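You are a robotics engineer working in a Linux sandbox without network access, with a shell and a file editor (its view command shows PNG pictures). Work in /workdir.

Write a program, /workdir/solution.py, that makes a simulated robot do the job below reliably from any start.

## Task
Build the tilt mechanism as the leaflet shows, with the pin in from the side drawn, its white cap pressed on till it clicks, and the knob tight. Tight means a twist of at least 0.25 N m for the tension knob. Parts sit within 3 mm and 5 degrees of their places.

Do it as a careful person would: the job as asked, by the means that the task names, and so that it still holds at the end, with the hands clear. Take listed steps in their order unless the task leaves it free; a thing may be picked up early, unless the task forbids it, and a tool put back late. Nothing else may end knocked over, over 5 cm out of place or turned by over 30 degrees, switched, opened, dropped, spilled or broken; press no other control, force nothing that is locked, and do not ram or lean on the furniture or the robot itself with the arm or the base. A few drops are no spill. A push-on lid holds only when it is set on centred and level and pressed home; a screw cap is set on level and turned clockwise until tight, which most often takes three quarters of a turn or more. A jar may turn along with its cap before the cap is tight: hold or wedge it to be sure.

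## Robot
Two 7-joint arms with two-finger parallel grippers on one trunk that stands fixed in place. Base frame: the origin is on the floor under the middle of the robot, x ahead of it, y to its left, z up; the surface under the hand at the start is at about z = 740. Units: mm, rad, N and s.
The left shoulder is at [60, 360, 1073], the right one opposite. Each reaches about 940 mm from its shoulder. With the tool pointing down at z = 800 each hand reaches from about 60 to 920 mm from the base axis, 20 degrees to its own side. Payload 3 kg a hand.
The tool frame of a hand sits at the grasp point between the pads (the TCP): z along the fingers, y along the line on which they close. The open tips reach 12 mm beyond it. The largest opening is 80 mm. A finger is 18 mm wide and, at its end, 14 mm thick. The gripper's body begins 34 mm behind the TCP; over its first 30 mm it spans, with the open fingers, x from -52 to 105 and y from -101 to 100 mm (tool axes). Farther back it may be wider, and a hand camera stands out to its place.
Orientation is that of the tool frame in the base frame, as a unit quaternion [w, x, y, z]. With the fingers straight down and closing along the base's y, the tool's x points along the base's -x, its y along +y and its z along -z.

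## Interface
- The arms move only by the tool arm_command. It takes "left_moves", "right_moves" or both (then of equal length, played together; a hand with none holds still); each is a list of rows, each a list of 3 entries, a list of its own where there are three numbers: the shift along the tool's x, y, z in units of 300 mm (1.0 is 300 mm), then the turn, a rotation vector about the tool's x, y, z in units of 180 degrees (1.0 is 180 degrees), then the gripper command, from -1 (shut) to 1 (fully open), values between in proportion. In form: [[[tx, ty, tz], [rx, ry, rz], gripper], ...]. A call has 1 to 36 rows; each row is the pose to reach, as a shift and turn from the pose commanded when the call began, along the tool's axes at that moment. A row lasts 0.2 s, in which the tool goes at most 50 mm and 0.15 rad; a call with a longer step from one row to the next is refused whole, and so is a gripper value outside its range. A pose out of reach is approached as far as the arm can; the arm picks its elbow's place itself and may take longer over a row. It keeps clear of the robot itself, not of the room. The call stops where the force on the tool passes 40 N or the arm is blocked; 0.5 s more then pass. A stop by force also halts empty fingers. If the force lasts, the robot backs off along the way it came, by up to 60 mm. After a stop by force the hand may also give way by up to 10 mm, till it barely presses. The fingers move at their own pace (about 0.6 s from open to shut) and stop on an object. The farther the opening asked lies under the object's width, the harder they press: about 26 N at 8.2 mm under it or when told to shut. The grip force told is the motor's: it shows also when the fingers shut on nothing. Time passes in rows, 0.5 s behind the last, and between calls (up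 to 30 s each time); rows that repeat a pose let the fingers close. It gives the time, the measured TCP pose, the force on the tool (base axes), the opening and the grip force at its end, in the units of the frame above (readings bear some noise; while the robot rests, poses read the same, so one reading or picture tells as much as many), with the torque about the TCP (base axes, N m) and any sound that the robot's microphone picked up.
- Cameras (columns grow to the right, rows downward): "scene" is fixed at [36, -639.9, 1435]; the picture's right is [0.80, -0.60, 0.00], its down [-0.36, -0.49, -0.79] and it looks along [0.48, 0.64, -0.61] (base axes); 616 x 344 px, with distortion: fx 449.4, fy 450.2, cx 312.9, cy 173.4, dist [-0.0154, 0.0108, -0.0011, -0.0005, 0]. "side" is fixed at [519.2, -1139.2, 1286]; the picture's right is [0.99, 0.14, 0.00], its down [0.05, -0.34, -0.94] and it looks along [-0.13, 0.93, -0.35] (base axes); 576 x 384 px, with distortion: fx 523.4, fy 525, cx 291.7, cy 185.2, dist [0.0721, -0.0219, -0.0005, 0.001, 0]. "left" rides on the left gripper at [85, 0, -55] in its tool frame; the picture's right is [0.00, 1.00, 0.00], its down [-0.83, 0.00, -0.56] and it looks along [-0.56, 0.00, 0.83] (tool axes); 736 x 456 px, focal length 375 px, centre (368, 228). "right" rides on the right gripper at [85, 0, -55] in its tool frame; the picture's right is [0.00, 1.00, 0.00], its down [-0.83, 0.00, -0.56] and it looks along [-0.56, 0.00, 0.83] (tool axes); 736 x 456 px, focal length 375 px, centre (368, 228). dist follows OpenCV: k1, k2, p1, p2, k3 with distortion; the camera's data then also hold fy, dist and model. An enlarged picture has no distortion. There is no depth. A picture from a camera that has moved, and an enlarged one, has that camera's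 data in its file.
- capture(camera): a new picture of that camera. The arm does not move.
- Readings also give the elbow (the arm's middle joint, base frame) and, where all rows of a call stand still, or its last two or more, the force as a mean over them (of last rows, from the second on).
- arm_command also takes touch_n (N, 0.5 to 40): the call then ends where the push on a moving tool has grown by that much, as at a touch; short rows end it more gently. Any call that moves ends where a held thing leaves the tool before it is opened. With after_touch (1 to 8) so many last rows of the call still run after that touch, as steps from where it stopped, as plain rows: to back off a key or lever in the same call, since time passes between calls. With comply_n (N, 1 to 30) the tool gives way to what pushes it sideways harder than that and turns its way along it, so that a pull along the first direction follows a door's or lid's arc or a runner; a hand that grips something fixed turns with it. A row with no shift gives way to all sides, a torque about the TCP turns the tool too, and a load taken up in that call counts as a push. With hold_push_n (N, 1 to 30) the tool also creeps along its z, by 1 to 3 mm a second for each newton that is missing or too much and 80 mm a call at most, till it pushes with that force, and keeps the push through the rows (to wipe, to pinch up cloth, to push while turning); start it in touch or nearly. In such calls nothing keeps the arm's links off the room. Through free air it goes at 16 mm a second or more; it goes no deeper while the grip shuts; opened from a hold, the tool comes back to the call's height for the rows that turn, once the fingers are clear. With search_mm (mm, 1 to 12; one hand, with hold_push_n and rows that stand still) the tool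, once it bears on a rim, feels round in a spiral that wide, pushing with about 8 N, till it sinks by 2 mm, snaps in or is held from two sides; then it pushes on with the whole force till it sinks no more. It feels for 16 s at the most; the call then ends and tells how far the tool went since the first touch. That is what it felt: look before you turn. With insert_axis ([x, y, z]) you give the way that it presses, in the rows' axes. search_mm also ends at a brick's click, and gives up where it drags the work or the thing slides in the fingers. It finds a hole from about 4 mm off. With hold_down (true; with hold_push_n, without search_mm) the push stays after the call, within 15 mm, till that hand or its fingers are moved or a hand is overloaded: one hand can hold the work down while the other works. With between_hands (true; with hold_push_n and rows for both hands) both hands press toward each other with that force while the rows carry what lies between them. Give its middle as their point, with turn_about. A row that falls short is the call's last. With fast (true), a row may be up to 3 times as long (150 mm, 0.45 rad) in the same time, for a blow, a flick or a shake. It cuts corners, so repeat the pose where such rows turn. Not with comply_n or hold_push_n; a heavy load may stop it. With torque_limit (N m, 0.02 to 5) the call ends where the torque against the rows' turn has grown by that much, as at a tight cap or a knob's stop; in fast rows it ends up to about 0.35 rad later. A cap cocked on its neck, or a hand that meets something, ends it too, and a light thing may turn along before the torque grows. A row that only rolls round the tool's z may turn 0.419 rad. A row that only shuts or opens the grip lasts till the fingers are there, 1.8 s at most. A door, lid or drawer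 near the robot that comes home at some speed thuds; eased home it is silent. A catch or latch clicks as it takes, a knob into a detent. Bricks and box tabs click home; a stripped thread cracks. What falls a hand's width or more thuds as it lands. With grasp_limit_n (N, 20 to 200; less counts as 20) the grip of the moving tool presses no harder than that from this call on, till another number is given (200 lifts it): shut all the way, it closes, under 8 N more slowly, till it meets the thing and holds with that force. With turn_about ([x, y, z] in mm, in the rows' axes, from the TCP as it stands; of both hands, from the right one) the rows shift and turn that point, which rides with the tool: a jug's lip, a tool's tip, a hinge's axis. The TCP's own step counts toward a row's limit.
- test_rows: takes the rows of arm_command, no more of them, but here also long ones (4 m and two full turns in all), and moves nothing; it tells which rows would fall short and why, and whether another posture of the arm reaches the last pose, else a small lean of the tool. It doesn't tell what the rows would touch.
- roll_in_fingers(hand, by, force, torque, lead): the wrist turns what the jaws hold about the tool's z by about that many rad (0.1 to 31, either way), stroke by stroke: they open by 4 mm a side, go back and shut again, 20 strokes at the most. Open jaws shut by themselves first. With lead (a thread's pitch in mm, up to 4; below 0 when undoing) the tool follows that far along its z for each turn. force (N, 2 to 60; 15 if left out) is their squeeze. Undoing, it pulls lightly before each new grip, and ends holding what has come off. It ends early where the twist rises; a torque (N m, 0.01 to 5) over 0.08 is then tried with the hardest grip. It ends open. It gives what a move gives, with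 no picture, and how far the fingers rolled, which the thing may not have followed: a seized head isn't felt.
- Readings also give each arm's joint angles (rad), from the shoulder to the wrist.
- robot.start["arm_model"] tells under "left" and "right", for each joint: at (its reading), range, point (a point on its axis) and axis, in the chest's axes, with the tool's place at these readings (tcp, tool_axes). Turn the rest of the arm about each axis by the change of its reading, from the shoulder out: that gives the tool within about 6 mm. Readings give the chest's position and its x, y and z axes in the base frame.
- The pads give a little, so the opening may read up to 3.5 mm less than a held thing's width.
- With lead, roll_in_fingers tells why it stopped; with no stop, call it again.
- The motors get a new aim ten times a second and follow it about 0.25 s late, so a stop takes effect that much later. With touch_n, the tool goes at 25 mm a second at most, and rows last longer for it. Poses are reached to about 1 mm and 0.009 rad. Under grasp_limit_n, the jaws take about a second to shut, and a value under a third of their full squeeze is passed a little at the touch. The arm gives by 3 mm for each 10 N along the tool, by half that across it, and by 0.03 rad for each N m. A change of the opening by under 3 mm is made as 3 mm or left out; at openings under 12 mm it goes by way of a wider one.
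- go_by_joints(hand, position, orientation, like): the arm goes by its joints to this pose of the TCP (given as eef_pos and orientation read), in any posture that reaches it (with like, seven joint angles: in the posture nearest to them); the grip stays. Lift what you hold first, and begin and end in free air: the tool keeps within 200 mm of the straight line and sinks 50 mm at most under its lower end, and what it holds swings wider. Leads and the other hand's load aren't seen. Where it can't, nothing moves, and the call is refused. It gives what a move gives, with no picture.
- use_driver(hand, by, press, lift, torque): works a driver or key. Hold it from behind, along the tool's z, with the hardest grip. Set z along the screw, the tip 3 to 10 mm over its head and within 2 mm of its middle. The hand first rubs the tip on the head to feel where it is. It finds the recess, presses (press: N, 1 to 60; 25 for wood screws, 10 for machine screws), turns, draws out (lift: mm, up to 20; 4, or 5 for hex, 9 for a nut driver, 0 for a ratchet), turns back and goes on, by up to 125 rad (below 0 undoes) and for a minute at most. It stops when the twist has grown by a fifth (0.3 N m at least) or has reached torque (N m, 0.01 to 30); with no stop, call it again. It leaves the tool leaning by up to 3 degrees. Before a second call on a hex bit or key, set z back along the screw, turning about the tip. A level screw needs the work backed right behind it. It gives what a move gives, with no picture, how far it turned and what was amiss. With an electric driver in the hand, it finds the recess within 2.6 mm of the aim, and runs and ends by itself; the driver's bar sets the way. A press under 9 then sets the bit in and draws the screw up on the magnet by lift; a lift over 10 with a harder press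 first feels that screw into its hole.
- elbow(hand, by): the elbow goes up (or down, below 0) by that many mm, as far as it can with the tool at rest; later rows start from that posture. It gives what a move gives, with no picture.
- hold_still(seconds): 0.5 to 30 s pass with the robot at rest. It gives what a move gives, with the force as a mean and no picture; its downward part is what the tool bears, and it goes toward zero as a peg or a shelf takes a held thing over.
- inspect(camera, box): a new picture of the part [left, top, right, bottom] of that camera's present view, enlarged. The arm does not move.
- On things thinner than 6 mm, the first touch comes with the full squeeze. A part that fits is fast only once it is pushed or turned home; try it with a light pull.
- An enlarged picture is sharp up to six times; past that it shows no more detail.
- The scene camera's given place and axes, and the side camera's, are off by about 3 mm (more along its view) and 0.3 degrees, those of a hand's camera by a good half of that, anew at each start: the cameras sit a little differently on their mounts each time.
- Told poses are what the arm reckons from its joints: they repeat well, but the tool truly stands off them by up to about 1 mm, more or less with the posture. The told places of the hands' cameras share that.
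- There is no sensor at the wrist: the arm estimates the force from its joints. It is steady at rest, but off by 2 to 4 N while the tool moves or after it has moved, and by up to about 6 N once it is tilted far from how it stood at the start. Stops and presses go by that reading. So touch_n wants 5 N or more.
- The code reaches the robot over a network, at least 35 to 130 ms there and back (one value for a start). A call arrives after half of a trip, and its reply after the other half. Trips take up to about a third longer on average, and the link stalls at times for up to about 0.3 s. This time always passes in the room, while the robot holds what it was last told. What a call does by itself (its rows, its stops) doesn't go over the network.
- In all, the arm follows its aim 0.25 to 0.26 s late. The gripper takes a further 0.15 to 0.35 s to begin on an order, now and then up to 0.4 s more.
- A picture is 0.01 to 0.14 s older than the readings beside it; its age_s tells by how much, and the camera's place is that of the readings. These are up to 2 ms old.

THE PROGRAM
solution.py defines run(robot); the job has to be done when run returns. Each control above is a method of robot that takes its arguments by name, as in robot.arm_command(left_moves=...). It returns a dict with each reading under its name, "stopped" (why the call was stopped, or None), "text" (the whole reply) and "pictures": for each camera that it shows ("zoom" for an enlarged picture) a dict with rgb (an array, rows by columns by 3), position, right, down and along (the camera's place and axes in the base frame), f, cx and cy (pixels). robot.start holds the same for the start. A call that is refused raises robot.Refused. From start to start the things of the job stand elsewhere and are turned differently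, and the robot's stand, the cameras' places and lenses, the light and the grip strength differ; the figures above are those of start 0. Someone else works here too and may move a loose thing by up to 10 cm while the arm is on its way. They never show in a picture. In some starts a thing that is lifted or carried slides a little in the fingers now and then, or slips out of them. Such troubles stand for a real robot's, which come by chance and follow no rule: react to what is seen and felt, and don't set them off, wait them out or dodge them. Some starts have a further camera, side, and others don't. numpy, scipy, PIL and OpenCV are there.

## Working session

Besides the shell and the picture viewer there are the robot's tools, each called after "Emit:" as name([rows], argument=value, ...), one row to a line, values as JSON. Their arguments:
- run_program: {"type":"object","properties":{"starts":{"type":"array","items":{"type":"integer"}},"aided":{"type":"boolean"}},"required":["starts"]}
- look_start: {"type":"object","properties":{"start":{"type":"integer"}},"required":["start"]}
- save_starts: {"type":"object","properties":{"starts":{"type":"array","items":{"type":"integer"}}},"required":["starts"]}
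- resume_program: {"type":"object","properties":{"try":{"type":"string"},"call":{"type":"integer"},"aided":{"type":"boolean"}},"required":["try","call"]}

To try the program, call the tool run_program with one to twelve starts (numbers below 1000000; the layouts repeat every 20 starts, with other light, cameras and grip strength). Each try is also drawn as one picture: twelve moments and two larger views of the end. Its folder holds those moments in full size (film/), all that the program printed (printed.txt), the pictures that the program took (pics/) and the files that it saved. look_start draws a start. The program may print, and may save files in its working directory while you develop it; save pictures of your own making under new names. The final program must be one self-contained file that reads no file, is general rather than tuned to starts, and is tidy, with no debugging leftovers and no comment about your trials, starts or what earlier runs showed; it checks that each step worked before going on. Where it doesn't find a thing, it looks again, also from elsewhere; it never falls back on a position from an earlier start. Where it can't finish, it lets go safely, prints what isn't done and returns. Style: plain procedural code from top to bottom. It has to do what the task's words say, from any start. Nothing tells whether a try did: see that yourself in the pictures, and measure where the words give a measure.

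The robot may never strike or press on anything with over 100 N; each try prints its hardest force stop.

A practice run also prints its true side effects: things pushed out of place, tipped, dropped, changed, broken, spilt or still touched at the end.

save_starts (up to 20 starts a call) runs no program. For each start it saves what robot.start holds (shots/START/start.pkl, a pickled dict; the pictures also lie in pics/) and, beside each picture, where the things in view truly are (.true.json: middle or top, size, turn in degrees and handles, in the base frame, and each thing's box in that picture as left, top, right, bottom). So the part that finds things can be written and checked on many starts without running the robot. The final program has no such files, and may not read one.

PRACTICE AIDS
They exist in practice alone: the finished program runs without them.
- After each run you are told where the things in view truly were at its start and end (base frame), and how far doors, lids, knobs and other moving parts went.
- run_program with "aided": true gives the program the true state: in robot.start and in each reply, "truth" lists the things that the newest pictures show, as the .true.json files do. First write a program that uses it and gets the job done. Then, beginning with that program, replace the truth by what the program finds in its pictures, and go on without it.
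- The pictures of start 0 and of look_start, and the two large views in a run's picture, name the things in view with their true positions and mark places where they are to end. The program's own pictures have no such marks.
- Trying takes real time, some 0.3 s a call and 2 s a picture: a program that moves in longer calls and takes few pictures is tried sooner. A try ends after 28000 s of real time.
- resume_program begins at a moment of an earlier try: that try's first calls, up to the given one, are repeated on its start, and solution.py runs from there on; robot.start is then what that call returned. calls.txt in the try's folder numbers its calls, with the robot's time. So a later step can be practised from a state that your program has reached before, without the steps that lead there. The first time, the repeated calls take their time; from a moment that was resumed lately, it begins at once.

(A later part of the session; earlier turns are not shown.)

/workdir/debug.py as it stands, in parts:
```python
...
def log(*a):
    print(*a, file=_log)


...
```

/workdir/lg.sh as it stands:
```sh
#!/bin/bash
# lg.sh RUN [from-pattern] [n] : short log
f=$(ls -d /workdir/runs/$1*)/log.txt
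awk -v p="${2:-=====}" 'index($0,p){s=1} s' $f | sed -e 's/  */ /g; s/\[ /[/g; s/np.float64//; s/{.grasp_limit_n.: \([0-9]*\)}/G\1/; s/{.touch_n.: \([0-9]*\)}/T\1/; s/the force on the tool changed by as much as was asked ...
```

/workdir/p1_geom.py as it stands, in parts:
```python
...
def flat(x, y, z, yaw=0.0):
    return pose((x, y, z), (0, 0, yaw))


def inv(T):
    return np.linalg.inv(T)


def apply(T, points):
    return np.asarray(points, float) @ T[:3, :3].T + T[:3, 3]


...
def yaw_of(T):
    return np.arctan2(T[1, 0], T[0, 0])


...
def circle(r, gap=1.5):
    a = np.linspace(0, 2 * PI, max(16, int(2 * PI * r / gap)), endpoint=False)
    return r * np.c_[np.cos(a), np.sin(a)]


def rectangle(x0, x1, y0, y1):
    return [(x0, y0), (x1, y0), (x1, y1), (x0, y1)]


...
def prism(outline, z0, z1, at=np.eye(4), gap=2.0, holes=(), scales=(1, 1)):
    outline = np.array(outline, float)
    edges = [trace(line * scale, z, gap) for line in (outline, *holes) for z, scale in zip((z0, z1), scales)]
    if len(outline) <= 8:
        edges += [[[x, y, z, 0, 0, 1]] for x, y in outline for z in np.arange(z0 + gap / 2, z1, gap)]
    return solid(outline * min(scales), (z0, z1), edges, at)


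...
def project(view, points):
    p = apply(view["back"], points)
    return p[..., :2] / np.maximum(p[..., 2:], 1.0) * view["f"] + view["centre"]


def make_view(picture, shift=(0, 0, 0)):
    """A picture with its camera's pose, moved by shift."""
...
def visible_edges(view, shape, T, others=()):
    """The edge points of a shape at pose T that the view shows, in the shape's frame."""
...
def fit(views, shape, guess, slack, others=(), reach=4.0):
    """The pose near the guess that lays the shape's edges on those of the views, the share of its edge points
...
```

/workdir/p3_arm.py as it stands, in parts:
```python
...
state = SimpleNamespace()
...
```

```bash
cd /workdir && cat p3_arm.py debug.py inject.py mkresume.sh lg2.sh kl.py; ls runs | tail -15
```

```text
# ---------------------------------------------------------------- moving and looking

SHOULDER = {"left": np.array([60.0, 360, 1073]), "right": np.array([60.0, -360, 1073])}
SIDE = {"left": 1, "right": -1}
OTHER = {"left": "right", "right": "left"}
state = SimpleNamespace()


class Setback(Exception):
    """A step did not work and may be tried again."""


def call(control, **arguments):
    try:
        reply = getattr(state.robot, control)(**arguments)
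    except state.robot.Refused as why:
        raise Setback(f"{control} was refused: {why}")
    state.reading = {**state.reading, **reply}
    state.clicked |= bool(re.search("heard.*(snap|click)", reply["text"]))
    return reply


def tool(hand):
    w, x, y, z = state.reading[hand + "_orientation"]
    return pose(state.reading[hand + "_eef_pos"], Rotation.from_quat([x, y, z, w]).as_rotvec())


def opening(hand):
    return state.reading[hand + "_opening"]


def wrist_turn(hand, T):
    """The yaw at the middle of the wrist's range for a tool pose, and the pose's yaw from there."""
    x, y, _ = T[:3, 3] - 207 * T[:3, 2] - SHOULDER[hand]
    middle = np.arctan2(y, x) - SIDE[hand] * PI / 4
    return middle, wrap(np.arctan2(-T[0, 1], T[1, 1]) - middle)


def wrist(hand, T):
    """The distance from shoulder to wrist at a tool pose, and the height of the wrist's underside."""
    out = apply(inv(T), SHOULDER[hand]) * (1, 1, 0)
    out /= length(out)
    middle, axle = apply(T, 88 * out - (0, 0, 207)), T[:3, :3] @ np.cross(out, (0, 0, 1))
    return length(middle - SHOULDER[hand]), middle[2] - 55 - 100 * abs(axle[2])


def posture(hand, goal):
    """The joint angles for a tool pose with the elbow upright, or None where the arm has none."""
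    arm = {key: np.array(value, float) for key, value in state.reading["arm_model"][hand].items()}
    middle, turn = wrist_turn(hand, goal)
    q = np.array([-SIDE[hand] * middle - PI / 4, 0.3, 0, 2.0, 0, 0.8, SIDE[hand] * turn - PI / 4])
    for _ in range(12):
        T, axes, points = pose(state.reading["chest position"]), [], []
        for point, axis, angle in zip(arm["point"], arm["axis"], q - arm["at"]):
            axes.append(T[:3, :3] @ axis)
            points.append(apply(T, point))
            T = T @ pose(point, axis * angle) @ pose(-point)
        at, R = apply(T, arm["tcp"]), T[:3, :3] @ arm["tool_axes"].T
        miss = np.r_[goal[:3, 3] - at, 200 * np.cross(R.T, goal[:3, :3].T).sum(0)]
        if length(miss) < 1:
            spare = np.minimum(q - arm["range"][:, 0], arm["range"][:, 1] - q)
            return q if (spare > (0.12, 0.12, 0.12, 0.03, 0.12, 0.12, 0.12)).all() else None
        slope = np.c_[np.cross(axes, at - np.array(points)), 400 * np.array(axes)] * (np.arange(7) != 2)[:, None]
        q += np.clip(np.linalg.solve(slope @ slope.T + np.eye(7), slope @ miss), -0.5, 0.5)
    return None


def way(hand, start, goal, step=40.0):
    """Poses from start to goal, on a straight line and round the way that the wrist can turn."""
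    a, b = (sum(wrist_turn(hand, T)) for T in (start, goal))
    lean = flat(0, 0, 0, -a) @ start
    bend = six(inv(lean) @ flat(0, 0, 0, -b) @ goal)[3:]
    shift = goal[:3, 3] - start[:3, 3]
    count = int(max(length(shift) / step, np.hypot(b - a, length(bend)) / min(0.13, step / 150))) + 1
    poses = []
    for t in np.arange(1, count + 1) / count:
        T = flat(0, 0, 0, a + t * (b - a)) @ lean @ pose(turn=t * bend)
        T[:3, 3] = start[:3, 3] + t * shift
        poses.append(T)
    return poses


def commanded(hand):
    """The pose that rows count from: the last aim, blended with the reading unless the arm fell short."""
    off = 0.4 * six(inv(state.aim[hand]) @ tool(hand))
    return state.aim[hand] @ pose(off[:3], off[3:]) if apart(state.aim[hand], tool(hand)) < 2.5 else tool(hand)


def row(hand, step):
    """The row for a step, which is a pose in the tool's frame."""
    return [list(six(step)[:3] / 300), list(six(step)[3:] / PI), state.jaws[hand] / 40 - 1]


def follow(ways, **options):
    """Take one hand or both through their lists of poses. Tells why the move was cut short, or None."""
    count = max(map(len, ways.values()))
    for first in range(0, count, 14):
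        rows = {}
        for hand, poses in ways.items():
            start, poses = commanded(hand), (poses + poses[-1:] * count)[first:min(first + 14, count)]
            if apart(start, poses[0]) > 65:
                return "out of reach"
            rows[hand + "_moves"], state.aim[hand] = [row(hand, inv(start) @ T) for T in poses], poses[-1]
        stopped = call("arm_command", **rows, **options)["stopped"]
        for hand in ways:
            check_hold(hand)
        if stopped:
            return stopped
    return None


def move(goals, step=40.0, **options):
    """Move one hand or both straight to their goals. Tells why the move was cut short, or None."""
    return follow({hand: way(hand, commanded(hand), goal, step) for hand, goal in goals.items()}, **options)


def go(hand, goal, within=3.0, step=40.0, **options):
    """Move through free air, and correct until the tool is within so many mm of the goal."""
    for _ in range(4):
        stopped = move({hand: goal}, step, **options)
        if stopped:
            raise Setback(f"the {hand} hand was stopped: {stopped}")
        if apart(tool(hand), goal) < within:
            return
    if apart(tool(hand), goal) > within + 3:
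        raise Setback(f"the {hand} hand falls short")


def creep(hand, goal, within=3.0):
    """Go slowly, stopping at a touch."""
    go(hand, goal, within, 20, touch_n=12)


def set_jaws(hand, width, force=200):
    state.jaws[hand] = float(np.clip(width, 0, 80))
    call("arm_command", grasp_limit_n=force, **{hand + "_moves": [row(hand, np.eye(4))] * 2})


def check_hold(hand):
    """Notice that a part has left the fingers."""
    if hand in state.held and opening(hand) < PARTS[state.held[hand].name].width - 8:
        held = state.held.pop(hand)
        state.slipped[held.name] = hand, tool(hand) @ held.pose
        raise Setback(f"the {held.name} has slipped out of the fingers")


def fingers(width):
    """Both fingers, in the tool's frame."""
    return [dict(body, at=T @ body["at"], back=body["back"] @ inv(T))
            for T in (flat(0, width / 2, 0), flat(0, -width / 2, 0, PI)) for body in FINGER]


def in_hand(hand):
    """The shape and pose of a hand's fingers, and of what they hold."""
    held = [state.held[hand]] if hand in state.held else []
    return [(fingers(opening(hand)), tool(hand))] + [(SHAPES[part.name], tool(hand) @ part.pose) for part in held]


def calibrate(hand):
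    """Find where a hand's camera truly sits, from where it shows the hand's own fingers."""
    view = make_view(call("capture", camera=hand)["pictures"][hand])
    T, share, _ = fit([view], fingers(opening(hand)), tool(hand), [2.5, 1.5, 2.5, 0.002, 0.001, 0.002], reach=6)
    if share > state.cameras[hand].share:
        state.cameras[hand] = SimpleNamespace(
            share=share, mount=inv(tool(hand)) @ view["T"], shift=-six(inv(tool(hand)) @ T)[:3], f=view["f"],
            centre=view["centre"], size=view["size"])


def camera_view(hand):
    """The geometry of the view that a hand's camera has now."""
    return dict(vars(state.cameras[hand]), back=inv(tool(hand) @ state.cameras[hand].mount))


def look(hand, points=None):
    """A view from a hand's camera: the whole of it, or enlarged to the part that shows the points."""
    camera = state.cameras[hand]
    if points is None:
        picture = call("capture", camera=hand)["pictures"][hand]
    else:
        uv = np.clip(project(camera_view(hand), points), 0, camera.size)
        size = camera.size * np.clip((np.ptp(uv, axis=0) / camera.size).max(), 1 / 6, 1)
        low = np.clip((uv.min(0) + uv.max(0) - size) / 2, 0, camera.size - size)
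        picture = call("inspect", camera=hand, box=[int(v) for v in np.r_[low, low + size]])["pictures"]["zoom"]
    view = make_view(picture, tool(hand)[:3, :3] @ camera.shift)
    view["hand"] = in_hand(hand)
    return view


# ================= development only
_fit, _call, _see, _attempt, _plan, _count = fit, call, see, attempt, plan_pick, [0, 0]
np.set_printoptions(precision=2, suppress=True, linewidth=200)
_log = open("log.txt", "w", buffering=1)
_last = {}


def log(*a):
    print(*a, file=_log)


def fit(views, shape, guess, slack, others=(), reach=4.0):
    T, share, n = _fit(views, shape, guess, slack, others, reach)
    _last.setdefault("fits", []).append((round(float(share), 2), n))
    _last.update(view=views[0], others=others)
    return T, share, n


def see(hand, name, guess, *a, **k):
    _last["fits"] = []
    T, share = _see(hand, name, guess, *a, **k)
    _count[0] += 1
    rel = six(inv(plate()) @ T) * (1, 1, 1, 57.3, 57.3, 57.3) if state.places["plate"] and name != "plate" and length((T - plate())[:2, 3]) < 130 else ""
    log(f"   see {_count[0]:03d} {hand[0]} {name} {share:.2f}", " ".join("%.2f/%d" % f for f in sorted(_last["fits"])[::-1][:3]) if len(_last["fits"]) > 1 else "", "up %s" % T[2, :3] if T[2, 2] < 0.99 else "", "at", T[:3, 3], "yaw %.1f" % np.degrees(yaw_of(T)),
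        "moved", six(inv(guess) @ T) * (1, 1, 1, 57.3, 57.3, 57.3), rel)
    view = _last["view"]
    im = (255 * (view["soft"] / 255) ** 0.7).astype(np.uint8).copy()
    for u, v in project(view, apply(T, visible_edges(view, shape_of(hand, name), T, _last["others"])[:, :3])):
        cv2.circle(im, (int(u * 8), int(v * 8)), 8, (255, 0, 255), -1, cv2.LINE_AA, 3)
    im = im[::-1, ::-1, ::-1].copy()
    cv2.putText(im, f"{_count[0]:03d} {name} {share:.2f}", (5, 20), 0, 0.7, (0, 255, 255), 2)
    cv2.imwrite(f"fit_{_count[0]:03d}.jpg", im)
    return T, share


def call(control, **arguments):
    _count[1] += 1
    r = _call(control, **arguments)
    if control not in ("capture", "inspect", "test_rows"):
        extra = [l for l in r["text"].split("\n") if not l.startswith(("left_", "right_", "chest", "time_s", "truth", "left joints", "right joints"))]
        for h in [h for h in SIDE if h + "_moves" in arguments or arguments.get("hand") == h or control == "hold_still" and h == getattr(state, "turning_hand", "")]:
            T = tool(h)
            log(f"      [{_count[1]} t={r['time_s']:.0f}] {h[0]} {len(arguments[h + '_moves']) if h + '_moves' in arguments else control}", T[:3, 3].round(1), "yaw %.0f" % np.degrees(np.arctan2(-T[0, 1], T[1, 1])), "F", np.array(r[h + "_force"]),
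                "Mz", r[h + "_torque"][2], "o", r[h + "_opening"], "g", r[h + "_finger_force"], "q", np.array(r[h + "_joint angles"])[[0, 1, 2, 6]], "Ey", round(r[h + "_elbow"][1]),
                {k: v for k, v in arguments.items() if not k.endswith("moves") and k not in ("position", "orientation", "like", "seconds", "hand")} or "", " | ".join(extra)[:300])
    return r


def plan_pick(name, *a):
    p = _plan(name, *a)
    G = p.place @ p.grip
    log("  plan", name, p.hand, "ready" if p.ready else "RELAY", "cost %.2f" % p.cost, p.place[:3, 3], "up", p.place[2, :3], "gap %.1f" % clearance(G, hand_boxes(PARTS[name].width, PARTS[name].width + JAW_ROOM), obstacles(but=p.place)), "tilt %.2f" % np.arcsin(G[2, 0]), "last", p.last_tilt)
    return p


def attempt(what, step, *arguments):
    import pickle
    log("=====", what, "after call", _count[1])
    pickle.dump({k: v for k, v in vars(state).items() if k != "robot"}, open(f"state_{_count[1]}.pkl", "wb"))

    def logged(*a):
        try:
            step(*a)
        except Setback as why:
            log("!!!!! SETBACK", why)
            raise
        except Exception:
            import traceback
            log("!!!!! FAULT", traceback.format_exc())
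            print("FAULT", traceback.format_exc())
            raise
    return _attempt(what, logged, *arguments)


# ================= development only: practice drops.  /workdir/inject.txt: one line per run, "name:phase[:share] ... [stop=N]"
import fcntl, inspect
with open("/workdir/inject.txt", "r+") as _f:
    fcntl.flock(_f, fcntl.LOCK_EX)
    _lines = _f.read().strip().split("\n")
    _f.seek(0); _f.truncate(); _f.write("\n".join(_lines[1:]) + "\n")
_todo = [w.split(":") for w in _lines[0].split() if ":" in w]
print("INJECT", _lines[0])
for w in _lines[0].split():
    if w.startswith("stop="):
        STEPS[:] = STEPS[:int(w[5:])]
    if w == "noturn":
        def straddle_knob(hand):
            raise SystemExit
_follow = follow


def follow(ways, **options):
    names = [f.function for f in inspect.stack()[1:6]]
    phase = ("lift" if "rise" in names else "mid" if names[0] == "travel" else
             "hover" if "creep" in names else "low" if names[0] == "move" and names[1] in ("lower_onto", "slide_in") else "")
    for hand, poses in ways.items():
        job = next((j for j in _todo if hand in state.held and j[0] == state.held[hand].name and j[1] == phase), None)
        if job and "clear_hands" not in names:
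            _todo.remove(job)
            log("##### INJECT", job)
            k = max(1, int(len(poses) * float((job + [0.5])[2])))
            held = state.held.pop(hand)
            if k > 1:
                _follow({hand: poses[:k - 1]}, **options)
            if len(job) > 3:
                back = tool(hand)
                move({hand: shifted(back @ pose(turn=(0, -float(job[3]), 0)), (0, 0, 25))})
                set_jaws(hand, opening(hand) + 20)
                move({hand: shifted(tool(hand), (0, 0, 40))})
                move({hand: shifted(back, (0, 0, 60))})
            else:
                state.jaws[hand] = min(80, opening(hand) + 8)
                _follow({hand: (poses[k - 1:] + poses[-1:] * 3)[:3]}, **options)
            state.slipped[held.name] = hand, tool(hand) @ held.pose
            raise Setback(f"the {held.name} was dropped for practice")
    return _follow(ways, **options)
#!/bin/bash
# usage: mkresume.sh RUNDIR CALL FIRST_STEP [LAST_STEP]  -> builds a solution.py for resume_program
cd /workdir
cat > resume.py <<F


def begin(robot):
    import pickle
    vars(state).update(pickle.load(open("/workdir/runs/$1/state_$2.pkl", "rb")), robot=robot)
    state.reading = {**state.reading, **robot.start}
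    _count[1] = $2
    STEPS[:] = STEPS[$3:${4:-None}]
F
./build.sh debug.py resume.py
#!/bin/bash
# lg2.sh RUN pattern n : plans, setbacks, stops and sees only
W=400 ./lg.sh "$1" "$2" 2000 | sed -e 's/ | stops so far.*//; s/ stops so far.*//; s/ moved \[[^]]*\]//; s/last \([-0-9]*\.[0-9][0-9]\)[0-9]*/last \1/; s/; the commanded.*//' | grep -E "^(=====|#####|!!!!!| plan)|stopped|out of reach|heard|${X:-^ see}" | cut -c1-${W:-170} | head -${3:-60}
"""kl.py RUN [pattern] : compact log, hold_still lines collapsed to their Mz"""
import sys, re, glob
f = glob.glob(f'/workdir/runs/{sys.argv[1]}*/log.txt')[0]
pat = sys.argv[2] if len(sys.argv) > 2 else '===== the knob'
skip = int(sys.argv[3]) if len(sys.argv) > 3 else 0
n = int(sys.argv[4]) if len(sys.argv) > 4 else 200
L = open(f).read(); L = L[L.index(pat):].split('\n')
out, mz = [], []
for l in L:
    l = re.sub(r' +', ' ', l).replace('[ ', '[')
    if 'hold_still' in l:
        mz.append(float(re.search(r'Mz ([-\d.]+)', l).group(1))); continue
    if mz: out.append('     Mz ' + ' '.join('%.2f' % m for m in mz)); mz = []
    l = re.sub(r' q \[[^]]*\] Ey [-\d]+', '', l)
    l = re.sub(r'stops so far: \d+, the hardest at \d+ N( \| )?', '', l)
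    l = re.sub(r"\{'grasp_limit_n': (\d+)\}", r'G\1', l); l = re.sub(r"\{'touch_n': (\d+)\}", r'T\1', l)
    l = re.sub(r"\{'hold_push_n': (\d+)\}", r'P\1', l); l = re.sub(r"\{'by': ([\d.]{1,4}).*?\}", r'by \1', l)
    l = re.sub(r'the force on the tool changed by as much.*', 'TOUCH', l); l = re.sub(r'the force on the tool passed its limit.*', 'FORCE STOP', l)
    l = re.sub(r' moved \[[^]]*\]', '', l)
    out.append(l[:200])
print('\n'.join(out[skip:skip + n]))
032_start326
032_start333
032_start334
033_start314
033_start340
033_start341
033_start342
033_start343
033_start345
033_start346
033_start348
033_start352
033_start355
033_start357
033_start359
```

```bash
cd /workdir && ./lg2.sh 033_start355 "===== the pin" 50; echo; ./lg2.sh 033_start359 "===== the pin" 50
```

```text
===== the pin after call 124
 plan pin left ready cost 2.50 [543.35 382.02 767.65] up [-0. 0. 1.] gap 20.0 tilt -0.33 last None
 see 041 l pin 0.89 0.89/308 0.41/311 at [543.23 381. 769.26] yaw -90.0 
 plan pin left ready cost 2.44 [543.23 381. 769.26] up [-0. 0. 1.] gap 20.0 tilt -0.33 last None
 see 042 l pin 0.92 at [543.68 381.11 769.8 ] yaw -90.1 
 [135 t=152] l 1 [544.2 395.3 794.5] yaw -90 F [-0.4 1.1 -2.1] o 4.9 g 0.0 stopped in row 1 (left hand): the held thing left the tool
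!!!!! SETBACK the pin has slipped out of the fingers
 see 043 l pin 0.51 0.52/308 0.51/319 at [544.56 380.03 769.91] yaw -90.3 
 see 044 l pin 0.72 0.72/319 0.40/307 0.28/288 at [544.34 389.7 765.64] yaw -90.4 
 see 045 l pin 0.75 0.75/319 0.41/306 at [544.46 388.82 767.31] yaw -90.4 
 plan pin left ready cost 2.75 [544.46 388.82 767.31] up [-0. 0. 1.] gap 20.0 tilt -0.33 last None
 see 046 l pin 0.94 0.94/308 0.44/311 at [544.21 387.87 769.37] yaw -90.4 
 plan pin left ready cost 2.45 [544.21 387.87 769.37] up [-0. 0. 1.] gap 20.0 tilt -0.33 last None
 see 047 l pin 0.91 at [544.57 387.86 769.83] yaw -90.4 
 [163 t=191] l 11 [560.3 320.8 794.7] yaw -90 F [-0.7 2.8 -0.1] o 11.9 g 0.2 stopped in row 4 (left hand): the held thing left the tool
!!!!! SETBACK the left hand was stopped on its way: stopped in row 4 (left hand): the held thing left the tool
 see 048 l pin 0.32 0.32/319 0.25/306 at [543.32 379.17 769.12] yaw -88.8 
 see 049 l pin 0.51 0.51/322 0.50/286 0.25/302 up [0.24 -0. 0.97] at [543.08 369.06 758.03] yaw -88.3 
 see 050 l pin 0.51 0.51/321 0.38/316 up [0.3 -0. 0.95] at [542.73 370.81 753.56] yaw -87.9 
 see 051 l pin 0.53 0.53/314 0.52/320 0.41/314 at [748.85 3.53 766.61] yaw -97.9 
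 see 052 l pin 0.51 0.51/315 0.50/324 at [748.45 2.33 766.98] yaw -99.6 
 see 053 l pin 0.56 0.56/300 0.54/306 0.40/321 up [-0.2 -0.02 0.98] at [813.66 -63.99 765.58] yaw -37.1 
 see 054 l pin 0.50 0.50/304 0.28/310 up [-0.18 -0.02 0.98] at [818.1 -68.49 758.79] yaw -36.8 
 see 055 r pin 0.31 0.31/185 0.24/178 0.23/192 at [934.4 -401.81 741.25] yaw 157.4 
 see 056 r pin 0.43 0.43/288 0.40/294 0.40/149 at [889.22 -21.46 731.54] yaw 42.6 
 see 057 r pin 0.42 0.44/209 0.43/135 0.42/318 at [863.08 -31.6 764.34] yaw -178.2 
 see 058 r pin 0.45 0.45/320 0.34/308 at [863.77 -31.17 763.77] yaw -178.3 
 see 059 l pin 0.26 0.26/320 0.20/307 at [541.92 376.99 769.27] yaw -84.9 
 see 060 l pin 0.66 0.66/320 0.44/295 0.26/319 up [0.18 0.01 0.98] at [541.85 359.57 765.79] yaw -85.9 
 see 061 l pin 0.64 0.64/318 0.40/306 up [0.18 0.01 0.98] at [541.72 359.3 766.47] yaw -86.1 
 plan pin left ready cost 14.28 [541.72 359.3 766.47] up [0.18 0. 0.98] gap -2.8 tilt -0.51 last None
 see 062 l pin 0.79 0.79/307 0.42/318 up [0.25 0.01 0.97] at [543.06 355.06 763.38] yaw -88.1 
 plan pin left RELAY cost 19.63 [543.06 355.06 763.38] up [0.25 0. 0.97] gap -0.7 tilt -0.20 last 0.04
 see 063 l pin 0.72 up [0.25 0. 0.97] at [543.71 355.67 763.37] yaw -88.2 
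 [197 t=228] l 3 [543.8 362.6 765.6] yaw -88 F [0.1 0. 0.8] o 21.8 g 0.0 T8 stopped in row 3 (left hand): TOUCH
!!!!! SETBACK the fingers met something beside the pin
 plan pin left RELAY cost 19.74 [543.06 355.06 763.38] up [0.25 0. 0.97] gap -0.7 tilt 0.30 last 0.54
 see 064 l pin 0.93 0.93/281 0.43/313 up [0.27 0. 0.96] at [543.69 355.15 761.46] yaw -88.2 
 see 065 l pin 0.36 0.36/289 0.33/313 at [542.41 386.1 769.73] yaw -87.9 
 plan pin left RELAY cost 20.57 [543.69 355.15 761.46] up [0.27 0. 0.96] gap -2.2 tilt -0.55 last -0.28
 see 066 l pin 0.93 0.93/245 0.50/307 up [0.25 -0. 0.97] at [543.54 354.77 763.17] yaw -88.1 
 plan pin left RELAY cost 19.72 [543.54 354.77 763.17] up [0.25 0. 0.97] gap -0.6 tilt 0.30 last 0.55
 see 067 l pin 0.91 0.91/281 0.43/313 up [0.26 0. 0.96] at [543.77 355.24 761.86] yaw -88.1 
 see 068 l pin 0.40 0.40/291 0.32/311 at [543.02 384.04 767.72] yaw -88.4 
 plan pin left RELAY cost 20.50 [543.77 355.24 761.86] up [0.26 0. 0.96] gap -2.1 tilt -0.55 last -0.28
 see 069 l pin 0.91 0.91/253 0.50/313 up [0.25 0. 0.97] at [543.65 354.78 762.98] yaw -88.1 
 plan pin left RELAY cost 19.82 [543.65 354.78 762.98] up [0.25 0. 0.97] gap -0.8 tilt 0.30 last 0.55
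 see 070 l pin 0.91 0.91/281 0.42/313 up [0.26 -0. 0.96] at [543.76 355.35 761.62] yaw -88.1 
 see 071 l pin 0.40 0.40/291 0.33/311 at [542.78 384.74 767.68] yaw -88.2 
 plan pin left RELAY cost 20.54 [543.76 355.35 761.62] up [0.26 0. 0.96] gap -2.2 tilt 0.30 last 0.56

===== the pin after call 133
 plan pin left ready cost 2.68 [593.56 482.4 768.87] up [-0. 0. 1.] gap 20.0 tilt -0.33 last None
 see 048 l pin 0.88 0.88/308 0.43/311 at [595.71 480.03 769.53] yaw -90.0 
 plan pin left ready cost 2.61 [595.71 480.03 769.53] up [-0. 0. 1.] gap 20.0 tilt -0.33 last None
 see 049 l pin 0.88 at [595.92 480.1 770.05] yaw -90.1 
 [145 t=170] l 14 [600.2 397.4 794.9] yaw -90 F [0.3 1. -0.7] o 0.5 g 0.0 stopped in row 5 (left hand): the held thing left the tool
!!!!! SETBACK the pin has slipped out of the fingers
 see 050 l pin 0.30 0.30/322 0.22/319 at [593.11 481.4 771.91] yaw -89.9 
 see 051 l pin 0.48 0.48/318 0.36/316 0.26/289 at [595.5 461.93 738.03] yaw -89.6 
 see 052 l pin 0.47 0.47/318 0.33/306 at [594.78 455.65 746.83] yaw -89.8 
 see 053 l pin 0.33 0.33/283 0.31/245 0.29/150 at [586.43 -56.46 774.21] yaw 2.9 
 see 054 r pin 0.77 0.77/145 0.73/137 0.24/262 at [881.91 -31.81 810.59] yaw -165.4 
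 see 055 r pin 0.76 0.76/147 0.42/227 at [881.31 -32.16 811.55] yaw -165.5 
!!!!! SETBACK neither hand can take the pin
!!!!! SETBACK neither hand can take the pin
!!!!! SETBACK neither hand can take the pin
!!!!! SETBACK neither hand can take the pin
!!!!! SETBACK neither hand can take the pin
!!!!! SETBACK neither hand can take the pin
!!!!! SETBACK neither hand can take the pin
===== leaving after call 187
```

```bash
cd /workdir && python montage.py /tmp/m.jpg 2 0.9 0 runs/033_start355/fit_062.jpg runs/033_start355/fit_064.jpg runs/033_start355/fit_066.jpg runs/033_start359/fit_051.jpg runs/033_start359/fit_052.jpg runs/033_start359/fit_054.jpg; cat montage.py; ls runs/033_start359/ runs/033_start359/pics | head -80
```

```text
import sys
from PIL import Image
# usage: montage.py out cols scale rot files...
out, cols, scale, rot = sys.argv[1], int(sys.argv[2]), float(sys.argv[3]), int(sys.argv[4])
ims=[Image.open(f).convert('RGB').rotate(rot,expand=True) for f in sys.argv[5:]]
ims=[i.resize((int(i.width*scale),int(i.height*scale)),Image.LANCZOS) for i in ims]
w=max(i.width for i in ims);h=max(i.height for i in ims)
W=Image.new('RGB',(w*cols,h*((len(ims)+cols-1)//cols)))
for k,i in enumerate(ims): W.paste(i,((k%cols)*w,(k//cols)*h))
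W.save(out)
runs/033_start359/:
calls.txt
film
film.png
fit_001.jpg
fit_002.jpg
fit_003.jpg
fit_004.jpg
fit_005.jpg
fit_006.jpg
fit_007.jpg
fit_008.jpg
fit_009.jpg
fit_010.jpg
fit_011.jpg
fit_012.jpg
fit_013.jpg
fit_014.jpg
fit_015.jpg
fit_016.jpg
fit_017.jpg
fit_018.jpg
fit_019.jpg
fit_020.jpg
fit_021.jpg
fit_022.jpg
fit_023.jpg
fit_024.jpg
fit_025.jpg
fit_026.jpg
fit_027.jpg
fit_028.jpg
fit_029.jpg
fit_030.jpg
fit_031.jpg
fit_032.jpg
fit_033.jpg
fit_034.jpg
fit_035.jpg
fit_036.jpg
fit_037.jpg
fit_038.jpg
fit_039.jpg
fit_040.jpg
fit_041.jpg
fit_042.jpg
fit_043.jpg
fit_044.jpg
fit_045.jpg
fit_046.jpg
fit_047.jpg
fit_048.jpg
fit_049.jpg
fit_050.jpg
fit_051.jpg
fit_052.jpg
fit_053.jpg
fit_054.jpg
fit_055.jpg
log.txt
pics
printed.txt
solution.py
state_133.pkl
state_187.pkl
state_2.pkl
state_28.pkl
state_49.pkl
state_71.pkl
state_96.pkl

runs/033_start359/pics:
000_left.json
000_left.png
000_right.json
000_right.png
000_scene.json
000_scene.png
000_side.json
000_side.png
```

View /tmp/m.jpg

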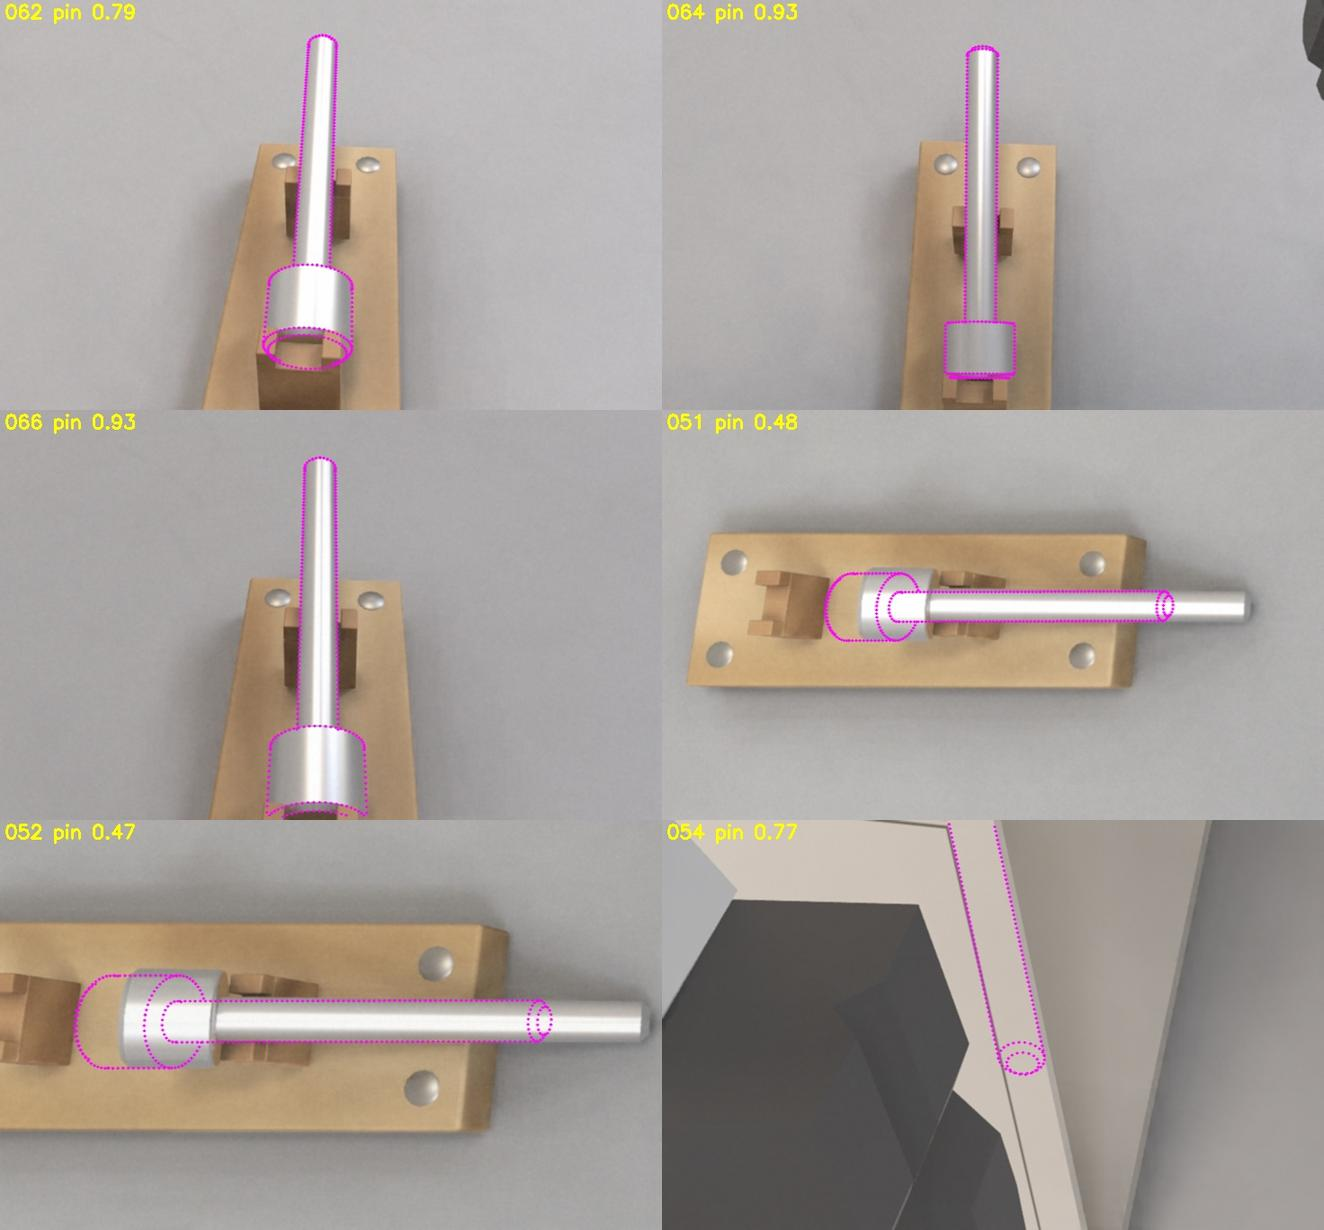

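```bash
cd /workdir && for f in runs/0[23]*/log.txt; do grep -H -B1 -E "SETBACK (the [a-z]+ has slipped|.*left the tool)" $f | grep -E "SETBACK" | sed -e 's#runs/##; s#/log.txt:!!!!! SETBACK##' | cut -c1-110; done; ls runs | wc -l
```

```text
025_start101 the cup has slipped out of the fingers
025_start101 the cover has slipped out of the fingers
027_start200 the stop has slipped out of the fingers
027_start200 the housing has slipped out of the fingers
028_start46 the stop has slipped out of the fingers
030_start311 the stop has slipped out of the fingers
030_start311 the knob has slipped out of the fingers
031_start44 the spring has slipped out of the fingers
031_start45 the housing has slipped out of the fingers
032_start314 the pin has slipped out of the fingers
032_start317 the housing has slipped out of the fingers
032_start333 the knob has slipped out of the fingers
033_start340 the cover has slipped out of the fingers
033_start341 the stop has slipped out of the fingers
033_start341 the knob has slipped out of the fingers
033_start343 the stop has slipped out of the fingers
033_start345 the knob has slipped out of the fingers
033_start345 the knob has slipped out of the fingers
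033_start346 the right hand was stopped on its way: stopped in row 6 (right hand): the held thing left the too
033_start348 the left hand was stopped on its way: stopped in row 7 (left hand): the held thing left the tool;
033_start355 the pin has slipped out of the fingers
033_start355 the left hand was stopped on its way: stopped in row 4 (left hand): the held thing left the tool;
033_start359 the pin has slipped out of the fingers
98
```

```bash
cd /workdir && cat t20.py | head -60; cat t21.py | head -60; cat ed.py; ls runs/033_start359/pics | wc -l; ls runs/033_start359/pics | tail -20
```

```text
import glob, json, pickle, time, sys
from PIL import Image
exec(compile(''.join(open(f).read() for f in ['p1_geom.py','p2_parts.py','p3_arm.py','p4_find.py','p5_job.py']), 'lib', 'exec'))
np.set_printoptions(precision=2, suppress=True, linewidth=200)
for run in ('028_start43', '029_start45', '029_start49'):
    st = sorted(glob.glob(f'runs/{run}/state_*.pkl'), key=lambda s: int(s.split('_')[-1][:-4]))[4]
    vars(state).update(pickle.load(open(st, 'rb'))); state.places['housing'] = []
    files = sorted(glob.glob(f'runs/{run}/pics/*_left.png') + glob.glob(f'runs/{run}/pics/*_right.png'))[-14:]
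    print(run)
    for fn in files[:8]:
        d = json.load(open(fn[:-4] + '.json')); d['rgb'] = np.array(Image.open(fn).convert('RGB')); hand = fn.split('_')[-1][:-4]
        cam = state.cameras[hand]; Tt = make_view(d)['T'] @ inv(cam.mount)
        view = make_view(d, Tt[:3, :3] @ cam.shift); view['hand'] = [(fingers(80), Tt)]
        view['labels'] = colour_map(view, state.grey[hand]); blank_leaflet(view)
        for point in patches(view, 'housing'):
            t0 = time.time(); ray = (view["T"][:3, 3] - point) / (view["T"][2, 3] - point[2])
            rough = covering(view, 'housing', point, ray); t1 = time.time()
            others = [(SHAPES[k], T) for k, T in scenery()]
            ms = [fit([view], SHAPES['housing'], T, [15]*3+[.2]*3, others, 8) for T in rough]
            k = max(range(len(ms)), key=lambda k: ms[k][1]**3*ms[k][2]); T, s, n = ms[k]
            print(' ', fn[-13:], point[:2], 'k', k, '%.2f/%d' % (s, n), apply(T, MIDDLES['housing']), 'up', T[2,:3], 'yaw %.0f' % np.degrees(yaw_of(T)), 'good', sum(apart(m[0], T) < 6 for m in ms), '%.1fs' % (t1-t0))
exec(open("t16.py").read().split("if __name__")[0])
for k in range(20):
    setup(k); state.headroom = 0; W = work_place()
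    p = plan_pick('plate', W, PARTS['plate'].grips, SIDE)
    print(k, p.hand, p.ready, '%.1f' % p.cost, p.grip[:3, 3], 'gap %.0f' % clearance(p.place @ p.grip, hand_boxes(60, 74), obstacles(but=p.place)), 'bolt gap %.1f' % clearance(p.grip, hand_boxes(60, 74), np.array([(46 + 8 * s, 0, z) for z in range(40, 97) for s in (0, 1)], float)), 'low %.0f' % lowest(p.place @ p.grip))
def sub(f, a, b, n=1):
    s = open(f).read(); assert s.count(a) == n, (f, a, s.count(a)); open(f, 'w').write(s.replace(a, b))
def redef(f, name, text):
    """replace a top-level def by text (empty: delete)"""
    import re
    s = open(f).read(); m = re.search(rf'^def {name}\(.*?(?=\n\n\n|\Z)', s, re.S | re.M); assert m, name
    end = m.end() + (3 if not text and s[m.end():m.end()+3] == '\n\n\n' else 0)
    out = s[:m.start()] + text.strip('\n') + s[end:]
    open(f, 'w').write(out if out.endswith('\n') else out + '\n')
148
160_left.json
160_left.png
163_zoom.json
163_zoom.png
178_left.json
178_left.png
179_zoom.json
179_zoom.png
180_zoom.json
180_zoom.png
181_zoom.json
181_zoom.png
182_zoom.json
182_zoom.png
183_right.json
183_right.png
185_zoom.json
185_zoom.png
186_zoom.json
186_zoom.png
```

```bash
cd /workdir && cat > /tmp/sl.py <<'E'
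import glob,re,numpy as np
for f in sorted(glob.glob('runs/0[23]*/log.txt')):
    L=open(f).read().split('\n')
    for i,l in enumerate(L):
        if 'SETBACK' in l and ('slipped' in l or 'left the tool' in l):
            mv=[x for x in L[:i] if re.match(r'\s+\[\d+ t=',x)]
            g=[k for k,x in enumerate(mv) if "grasp_limit_n': 20}" in x][-1]
            P=lambda x:np.array(re.search(r'\[([-\d. ]+)\] yaw',x).group(1).split(),float)
            T=lambda x:int(re.search(r't=(\d+)',x).group(1))
            plan=[x for x in L[:i] if x.startswith('  plan')][-1].split()[1]
            nxt=[]
            for x in L[i+1:]:
                if x.startswith('====='):break
                if 'SETBACK' in x: nxt.append(x[14:44])
            print(f[5:17],plan,'calls',len(mv)-1-g,'dt',T(mv[-1])-T(mv[g]),'d',(P(mv[-1])-P(mv[g])).round(), re.search(r'\] [lr] (\w+)',mv[-1]).group(1), (re.search(r'stopped in row \d+',mv[-1]) or [''])[0], nxt[:3])
E
python /tmp/sl.py; cat shots/0/*.true.json 2>/dev/null | head -c 1500; ls shots | head -30
```

```text
025_start101 cup calls 1 dt 1 d [ -0.   0. 110.] 3 stopped in row 3 []
025_start101 cover calls 2 dt 3 d [ 39. 128. 112.] 9 stopped in row 4 []
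027_start200 stop calls 6 dt 7 d [117. 108.  27.] 2  []
027_start200 housing calls 3 dt 4 d [-28. -48.  22.] 14 stopped in row 4 []
028_start46/ stop calls 2 dt 3 d [  37. -152.   53.] 11 stopped in row 8 []
030_start311 stop calls 2 dt 3 d [-103. -142.   48.] 13 stopped in row 9 []
030_start311 knob calls 2 dt 2 d [ 25. 112.  30.] 13 stopped in row 7 []
031_start44/ spring calls 2 dt 2 d [ 4. 15. 20.] 11 stopped in row 1 []
031_start45/ housing calls 3 dt 4 d [-120.    3.   49.] 12 stopped in row 8 []
032_start314 pin calls 10 dt 11 d [  0. -35.   1.] 10 stopped in row 3 []
032_start317 housing calls 3 dt 4 d [ -7. -79.  22.] 12 stopped in row 5 []
032_start333 knob calls 2 dt 3 d [-10. 112.  29.] 13 stopped in row 6 []
033_start340 cover calls 2 dt 3 d [-16. 173. 108.] 11 stopped in row 9 []
033_start341 stop calls 2 dt 5 d [  71. -266.   57.] 14 stopped in row 13 []
033_start341 knob calls 3 dt 3 d [10. 79. 44.] 11 stopped in row 5 []
033_start343 stop calls 4 dt 8 d [ 211. -215.   20.] 1 stopped in row 1 []
033_start345 knob calls 2 dt 2 d [ 4. 97. 78.] 10 stopped in row 6 ['the knob has slipped out of th']
033_start345 knob calls 2 dt 1 d [ 1.  5. 23.] 8 stopped in row 1 []
033_start346 cup calls 2 dt 2 d [ 12. 110.  40.] 12 stopped in row 6 []
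033_start348 stop calls 2 dt 2 d [  65. -118.   52.] 14 stopped in row 7 []
033_start355 pin calls 1 dt 1 d [ 0. -0. 20.] 1 stopped in row 1 ['the left hand was stopped on i', 'the fingers met something besi', 'the fingers met something besi']
033_start355 pin calls 2 dt 2 d [ 15. -81.  20.] 11 stopped in row 4 ['the fingers met something besi', 'the fingers met something besi', 'the fingers met something besi']
033_start359 pin calls 2 dt 3 d [  5. -97.  22.] 14 stopped in row 5 ['neither hand can take the pin', 'neither hand can take the pin', 'neither hand can take the pin']
0
1
10
11
12
13
14
15
16
17
18
19
2
3
4
5
6
7
8
9
```

```bash
cd /workdir && cat > t22.py <<'E'
import glob, json, pickle, time, sys
from PIL import Image
exec(compile(''.join(open(f).read() for f in ['p1_geom.py','p2_parts.py','p3_arm.py','p4_find.py','p5_job.py']), 'lib', 'exec'))
np.set_printoptions(precision=2, suppress=True, linewidth=200)
def load(fn):
    d = json.load(open(fn[:-4] + '.json')); d['rgb'] = np.array(Image.open(fn).convert('RGB')); return d
def draw(view, shape, T, out):
    im = (255 * (view["soft"] / 255) ** 0.7).astype(np.uint8).copy()
    for u, v in project(view, apply(T, visible_edges(view, shape, T)[:, :3])):
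        cv2.circle(im, (int(u * 8), int(v * 8)), 8, (255, 0, 255), -1, cv2.LINE_AA, 3)
    cv2.imwrite(out, im[::-1, ::-1, ::-1])
if __name__ == '__main__':
    run = '033_start359'
    vars(state).update(pickle.load(open(f'runs/{run}/state_187.pkl', 'rb')))
    print(state.cradles['pin'][:3, 3], yaw_of(state.cradles['pin']))
    C = [prism(rectangle(-25, 89, -20, 20), -30, -19, gap=1), prism(rectangle(5, 15, -9, 9), -19, -1, gap=1), prism(rectangle(53, 63, -9, 9), -19, -1, gap=1)]
    fs = sorted(glob.glob(f'runs/{run}/pics/*_zoom.png'))
    print([f[-12:-9] for f in fs])
    for k, fn in enumerate([f for f in fs if f[-12:-9] in ('137', '141','163','179','180', '181')]):
        v = make_view(load(fn))
        T, s, n = fit([v], C[:1], state.cradles['pin'], [3,3,.3,.004,.004,.02], reach=6)
        print(fn, T[:3,3], s)
        draw(v, C, T, f'/tmp/c{k}.jpg')
E
python t22.py; python montage.py /tmp/m.jpg 2 1 0 /tmp/c?.jpg
```

```text
[593.56 482.4  768.87] -1.5721190786640473
['006', '007', '008', '009', '010', '011', '013', '014', '015', '016', '017', '019', '029', '030', '036', '038', '042', '050', '057', '060', '065', '075', '076', '082', '083', '087', '092', '101', '102', '105', '106', '112', '113', '118', '120', '121', '125', '134', '135', '136', '137', '144', '145', '146', '147', '155', '156', '159', '163', '179', '180', '181', '182', '185', '186']
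runs/033_start359/pics/137_zoom.png [593.56 482.4  768.87] 0.0
runs/033_start359/pics/163_zoom.png [595.45 488.81 770.98] 0.8604651162790697
runs/033_start359/pics/179_zoom.png [593.87 481.84 768.12] 0.9556786703601108
runs/033_start359/pics/180_zoom.png [593.94 485.43 768.23] 0.8594377510040161
runs/033_start359/pics/181_zoom.png [593.99 485.34 768.31] 0.9422572178477691
```

View /tmp/m.jpg

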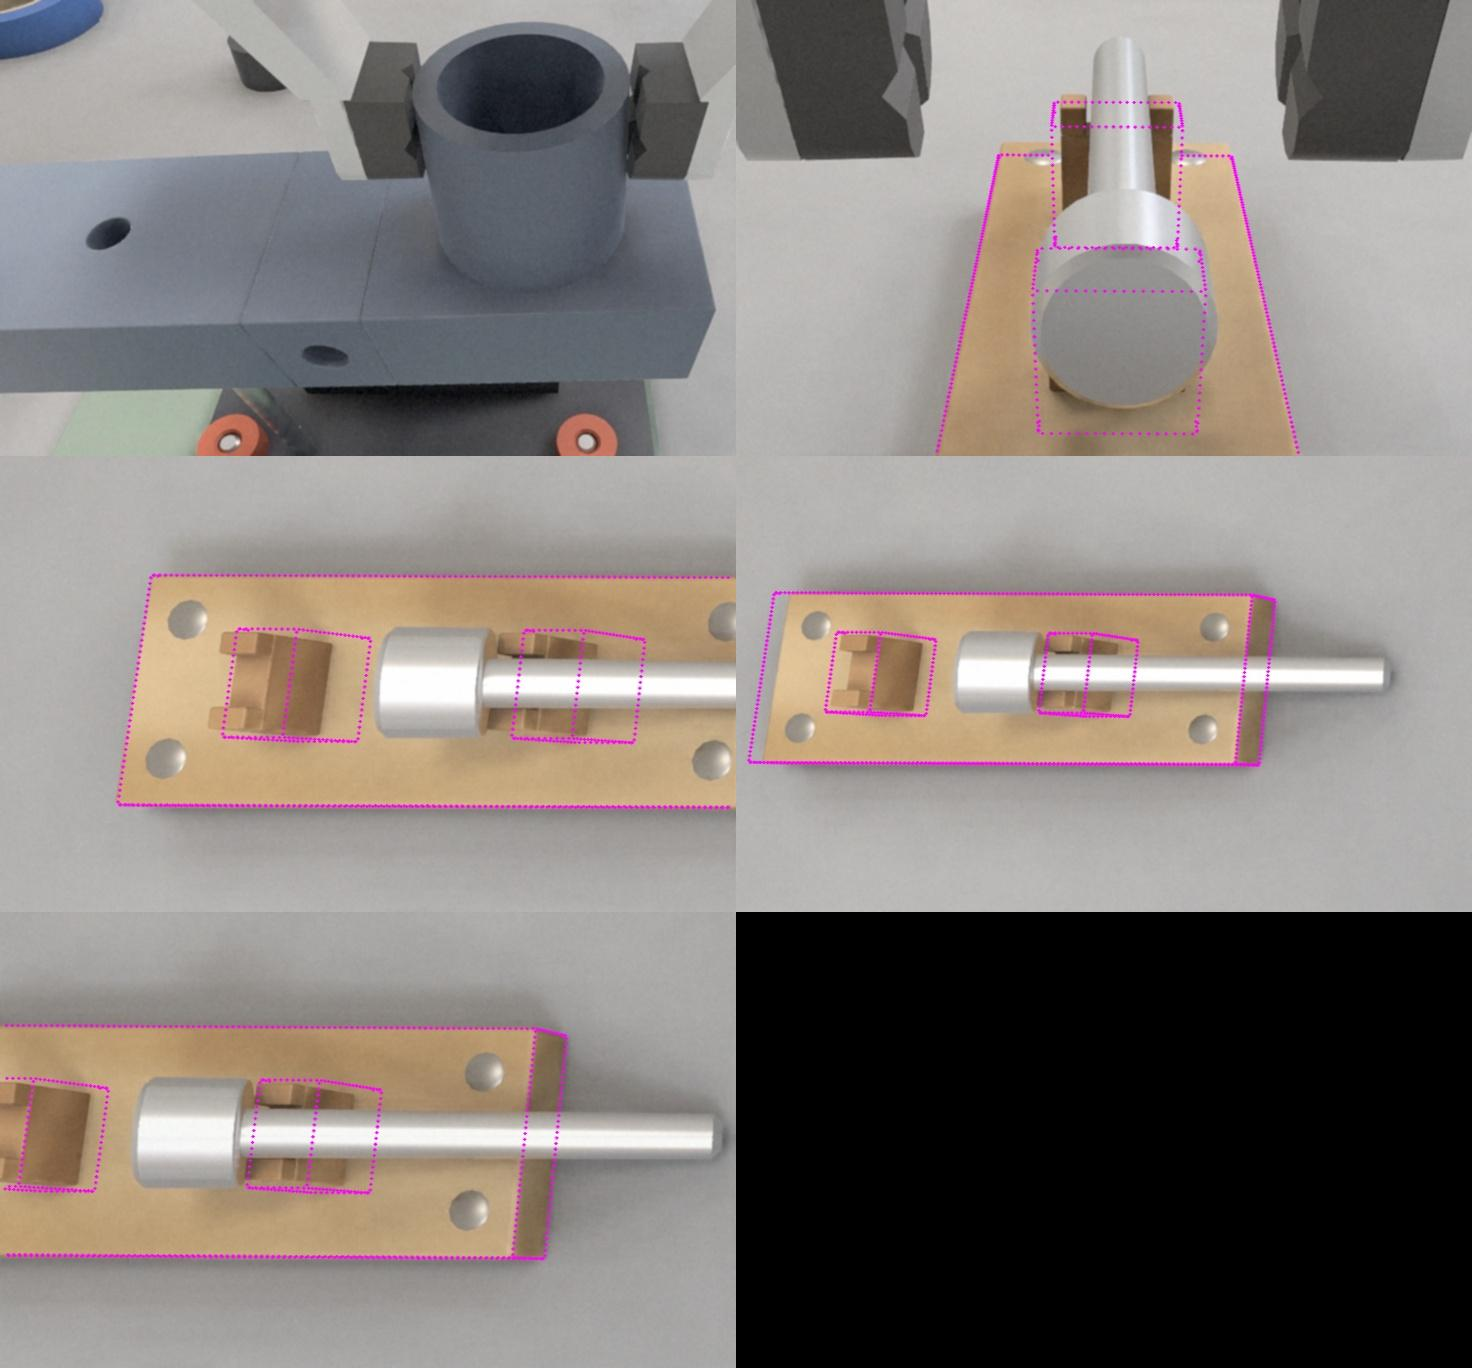

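```bash
cd /workdir && cat > t23.py <<'E'
exec(open('t22.py').read().split("if __name__")[0])
views = []
for run, T, lo in (('033_start359', flat(595.92, 480.1, 770.05, np.radians(-90.1)), 179), ('033_start355', flat(543.68, 381.11, 769.8, np.radians(-90.1)), 165)):
    st = sorted(glob.glob(f'runs/{run}/state_*.pkl'), key=lambda s: int(s.split('_')[-1][:-4]))[-1]
    vars(state).update(pickle.load(open(st, 'rb')))
    cam = state.cameras['left']
    for fn in sorted(glob.glob(f'runs/{run}/pics/*_zoom.png')):
        if int(fn[-12:-9]) < lo: continue
        d = load(fn); v = make_view(d)
        uv = project(v, apply(T, [[30, 0, -19]]))[0]
        if not ((uv > 0) & (uv < v['size'])).all(): continue
        Tt = v['T'] @ inv(cam.mount)
        views.append((fn, make_view(d, Tt[:3, :3] @ cam.shift), T))
print(len(views), [v[0][-12:-9] for v in views])
def shape(p):
    x0, x1, w, zb, a0, a1, b0, b1, pw, zt = p
    return [prism(rectangle(x0, x1, -w, w), -30, zb, gap=1), prism(rectangle(a0, a1, -pw, pw), zb, zt, gap=1), prism(rectangle(b0, b1, -pw, pw), zb, zt, gap=1)]
p = [-23, 86, 20, -20, 7, 13, 50, 56, 8, 0]
for k, (fn, v, T) in enumerate(views[:3] + views[3::3][:5]):
    draw(v, shape(p), T, f'/tmp/c{k}.jpg')
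E
rm /tmp/c?.jpg; python t23.py; python montage.py /tmp/m.jpg 2 1 0 /tmp/c?.jpg
```

```text
38 ['179', '180', '181', '168', '169', '170', '178', '183', '197', '198', '199', '213', '214', '215', '220', '224', '234', '236', '238', '242', '244', '246', '249', '251', '255', '264', '269', '278', '280', '284', '295', '297', '300', '310', '312', '314', '316', '319']
```

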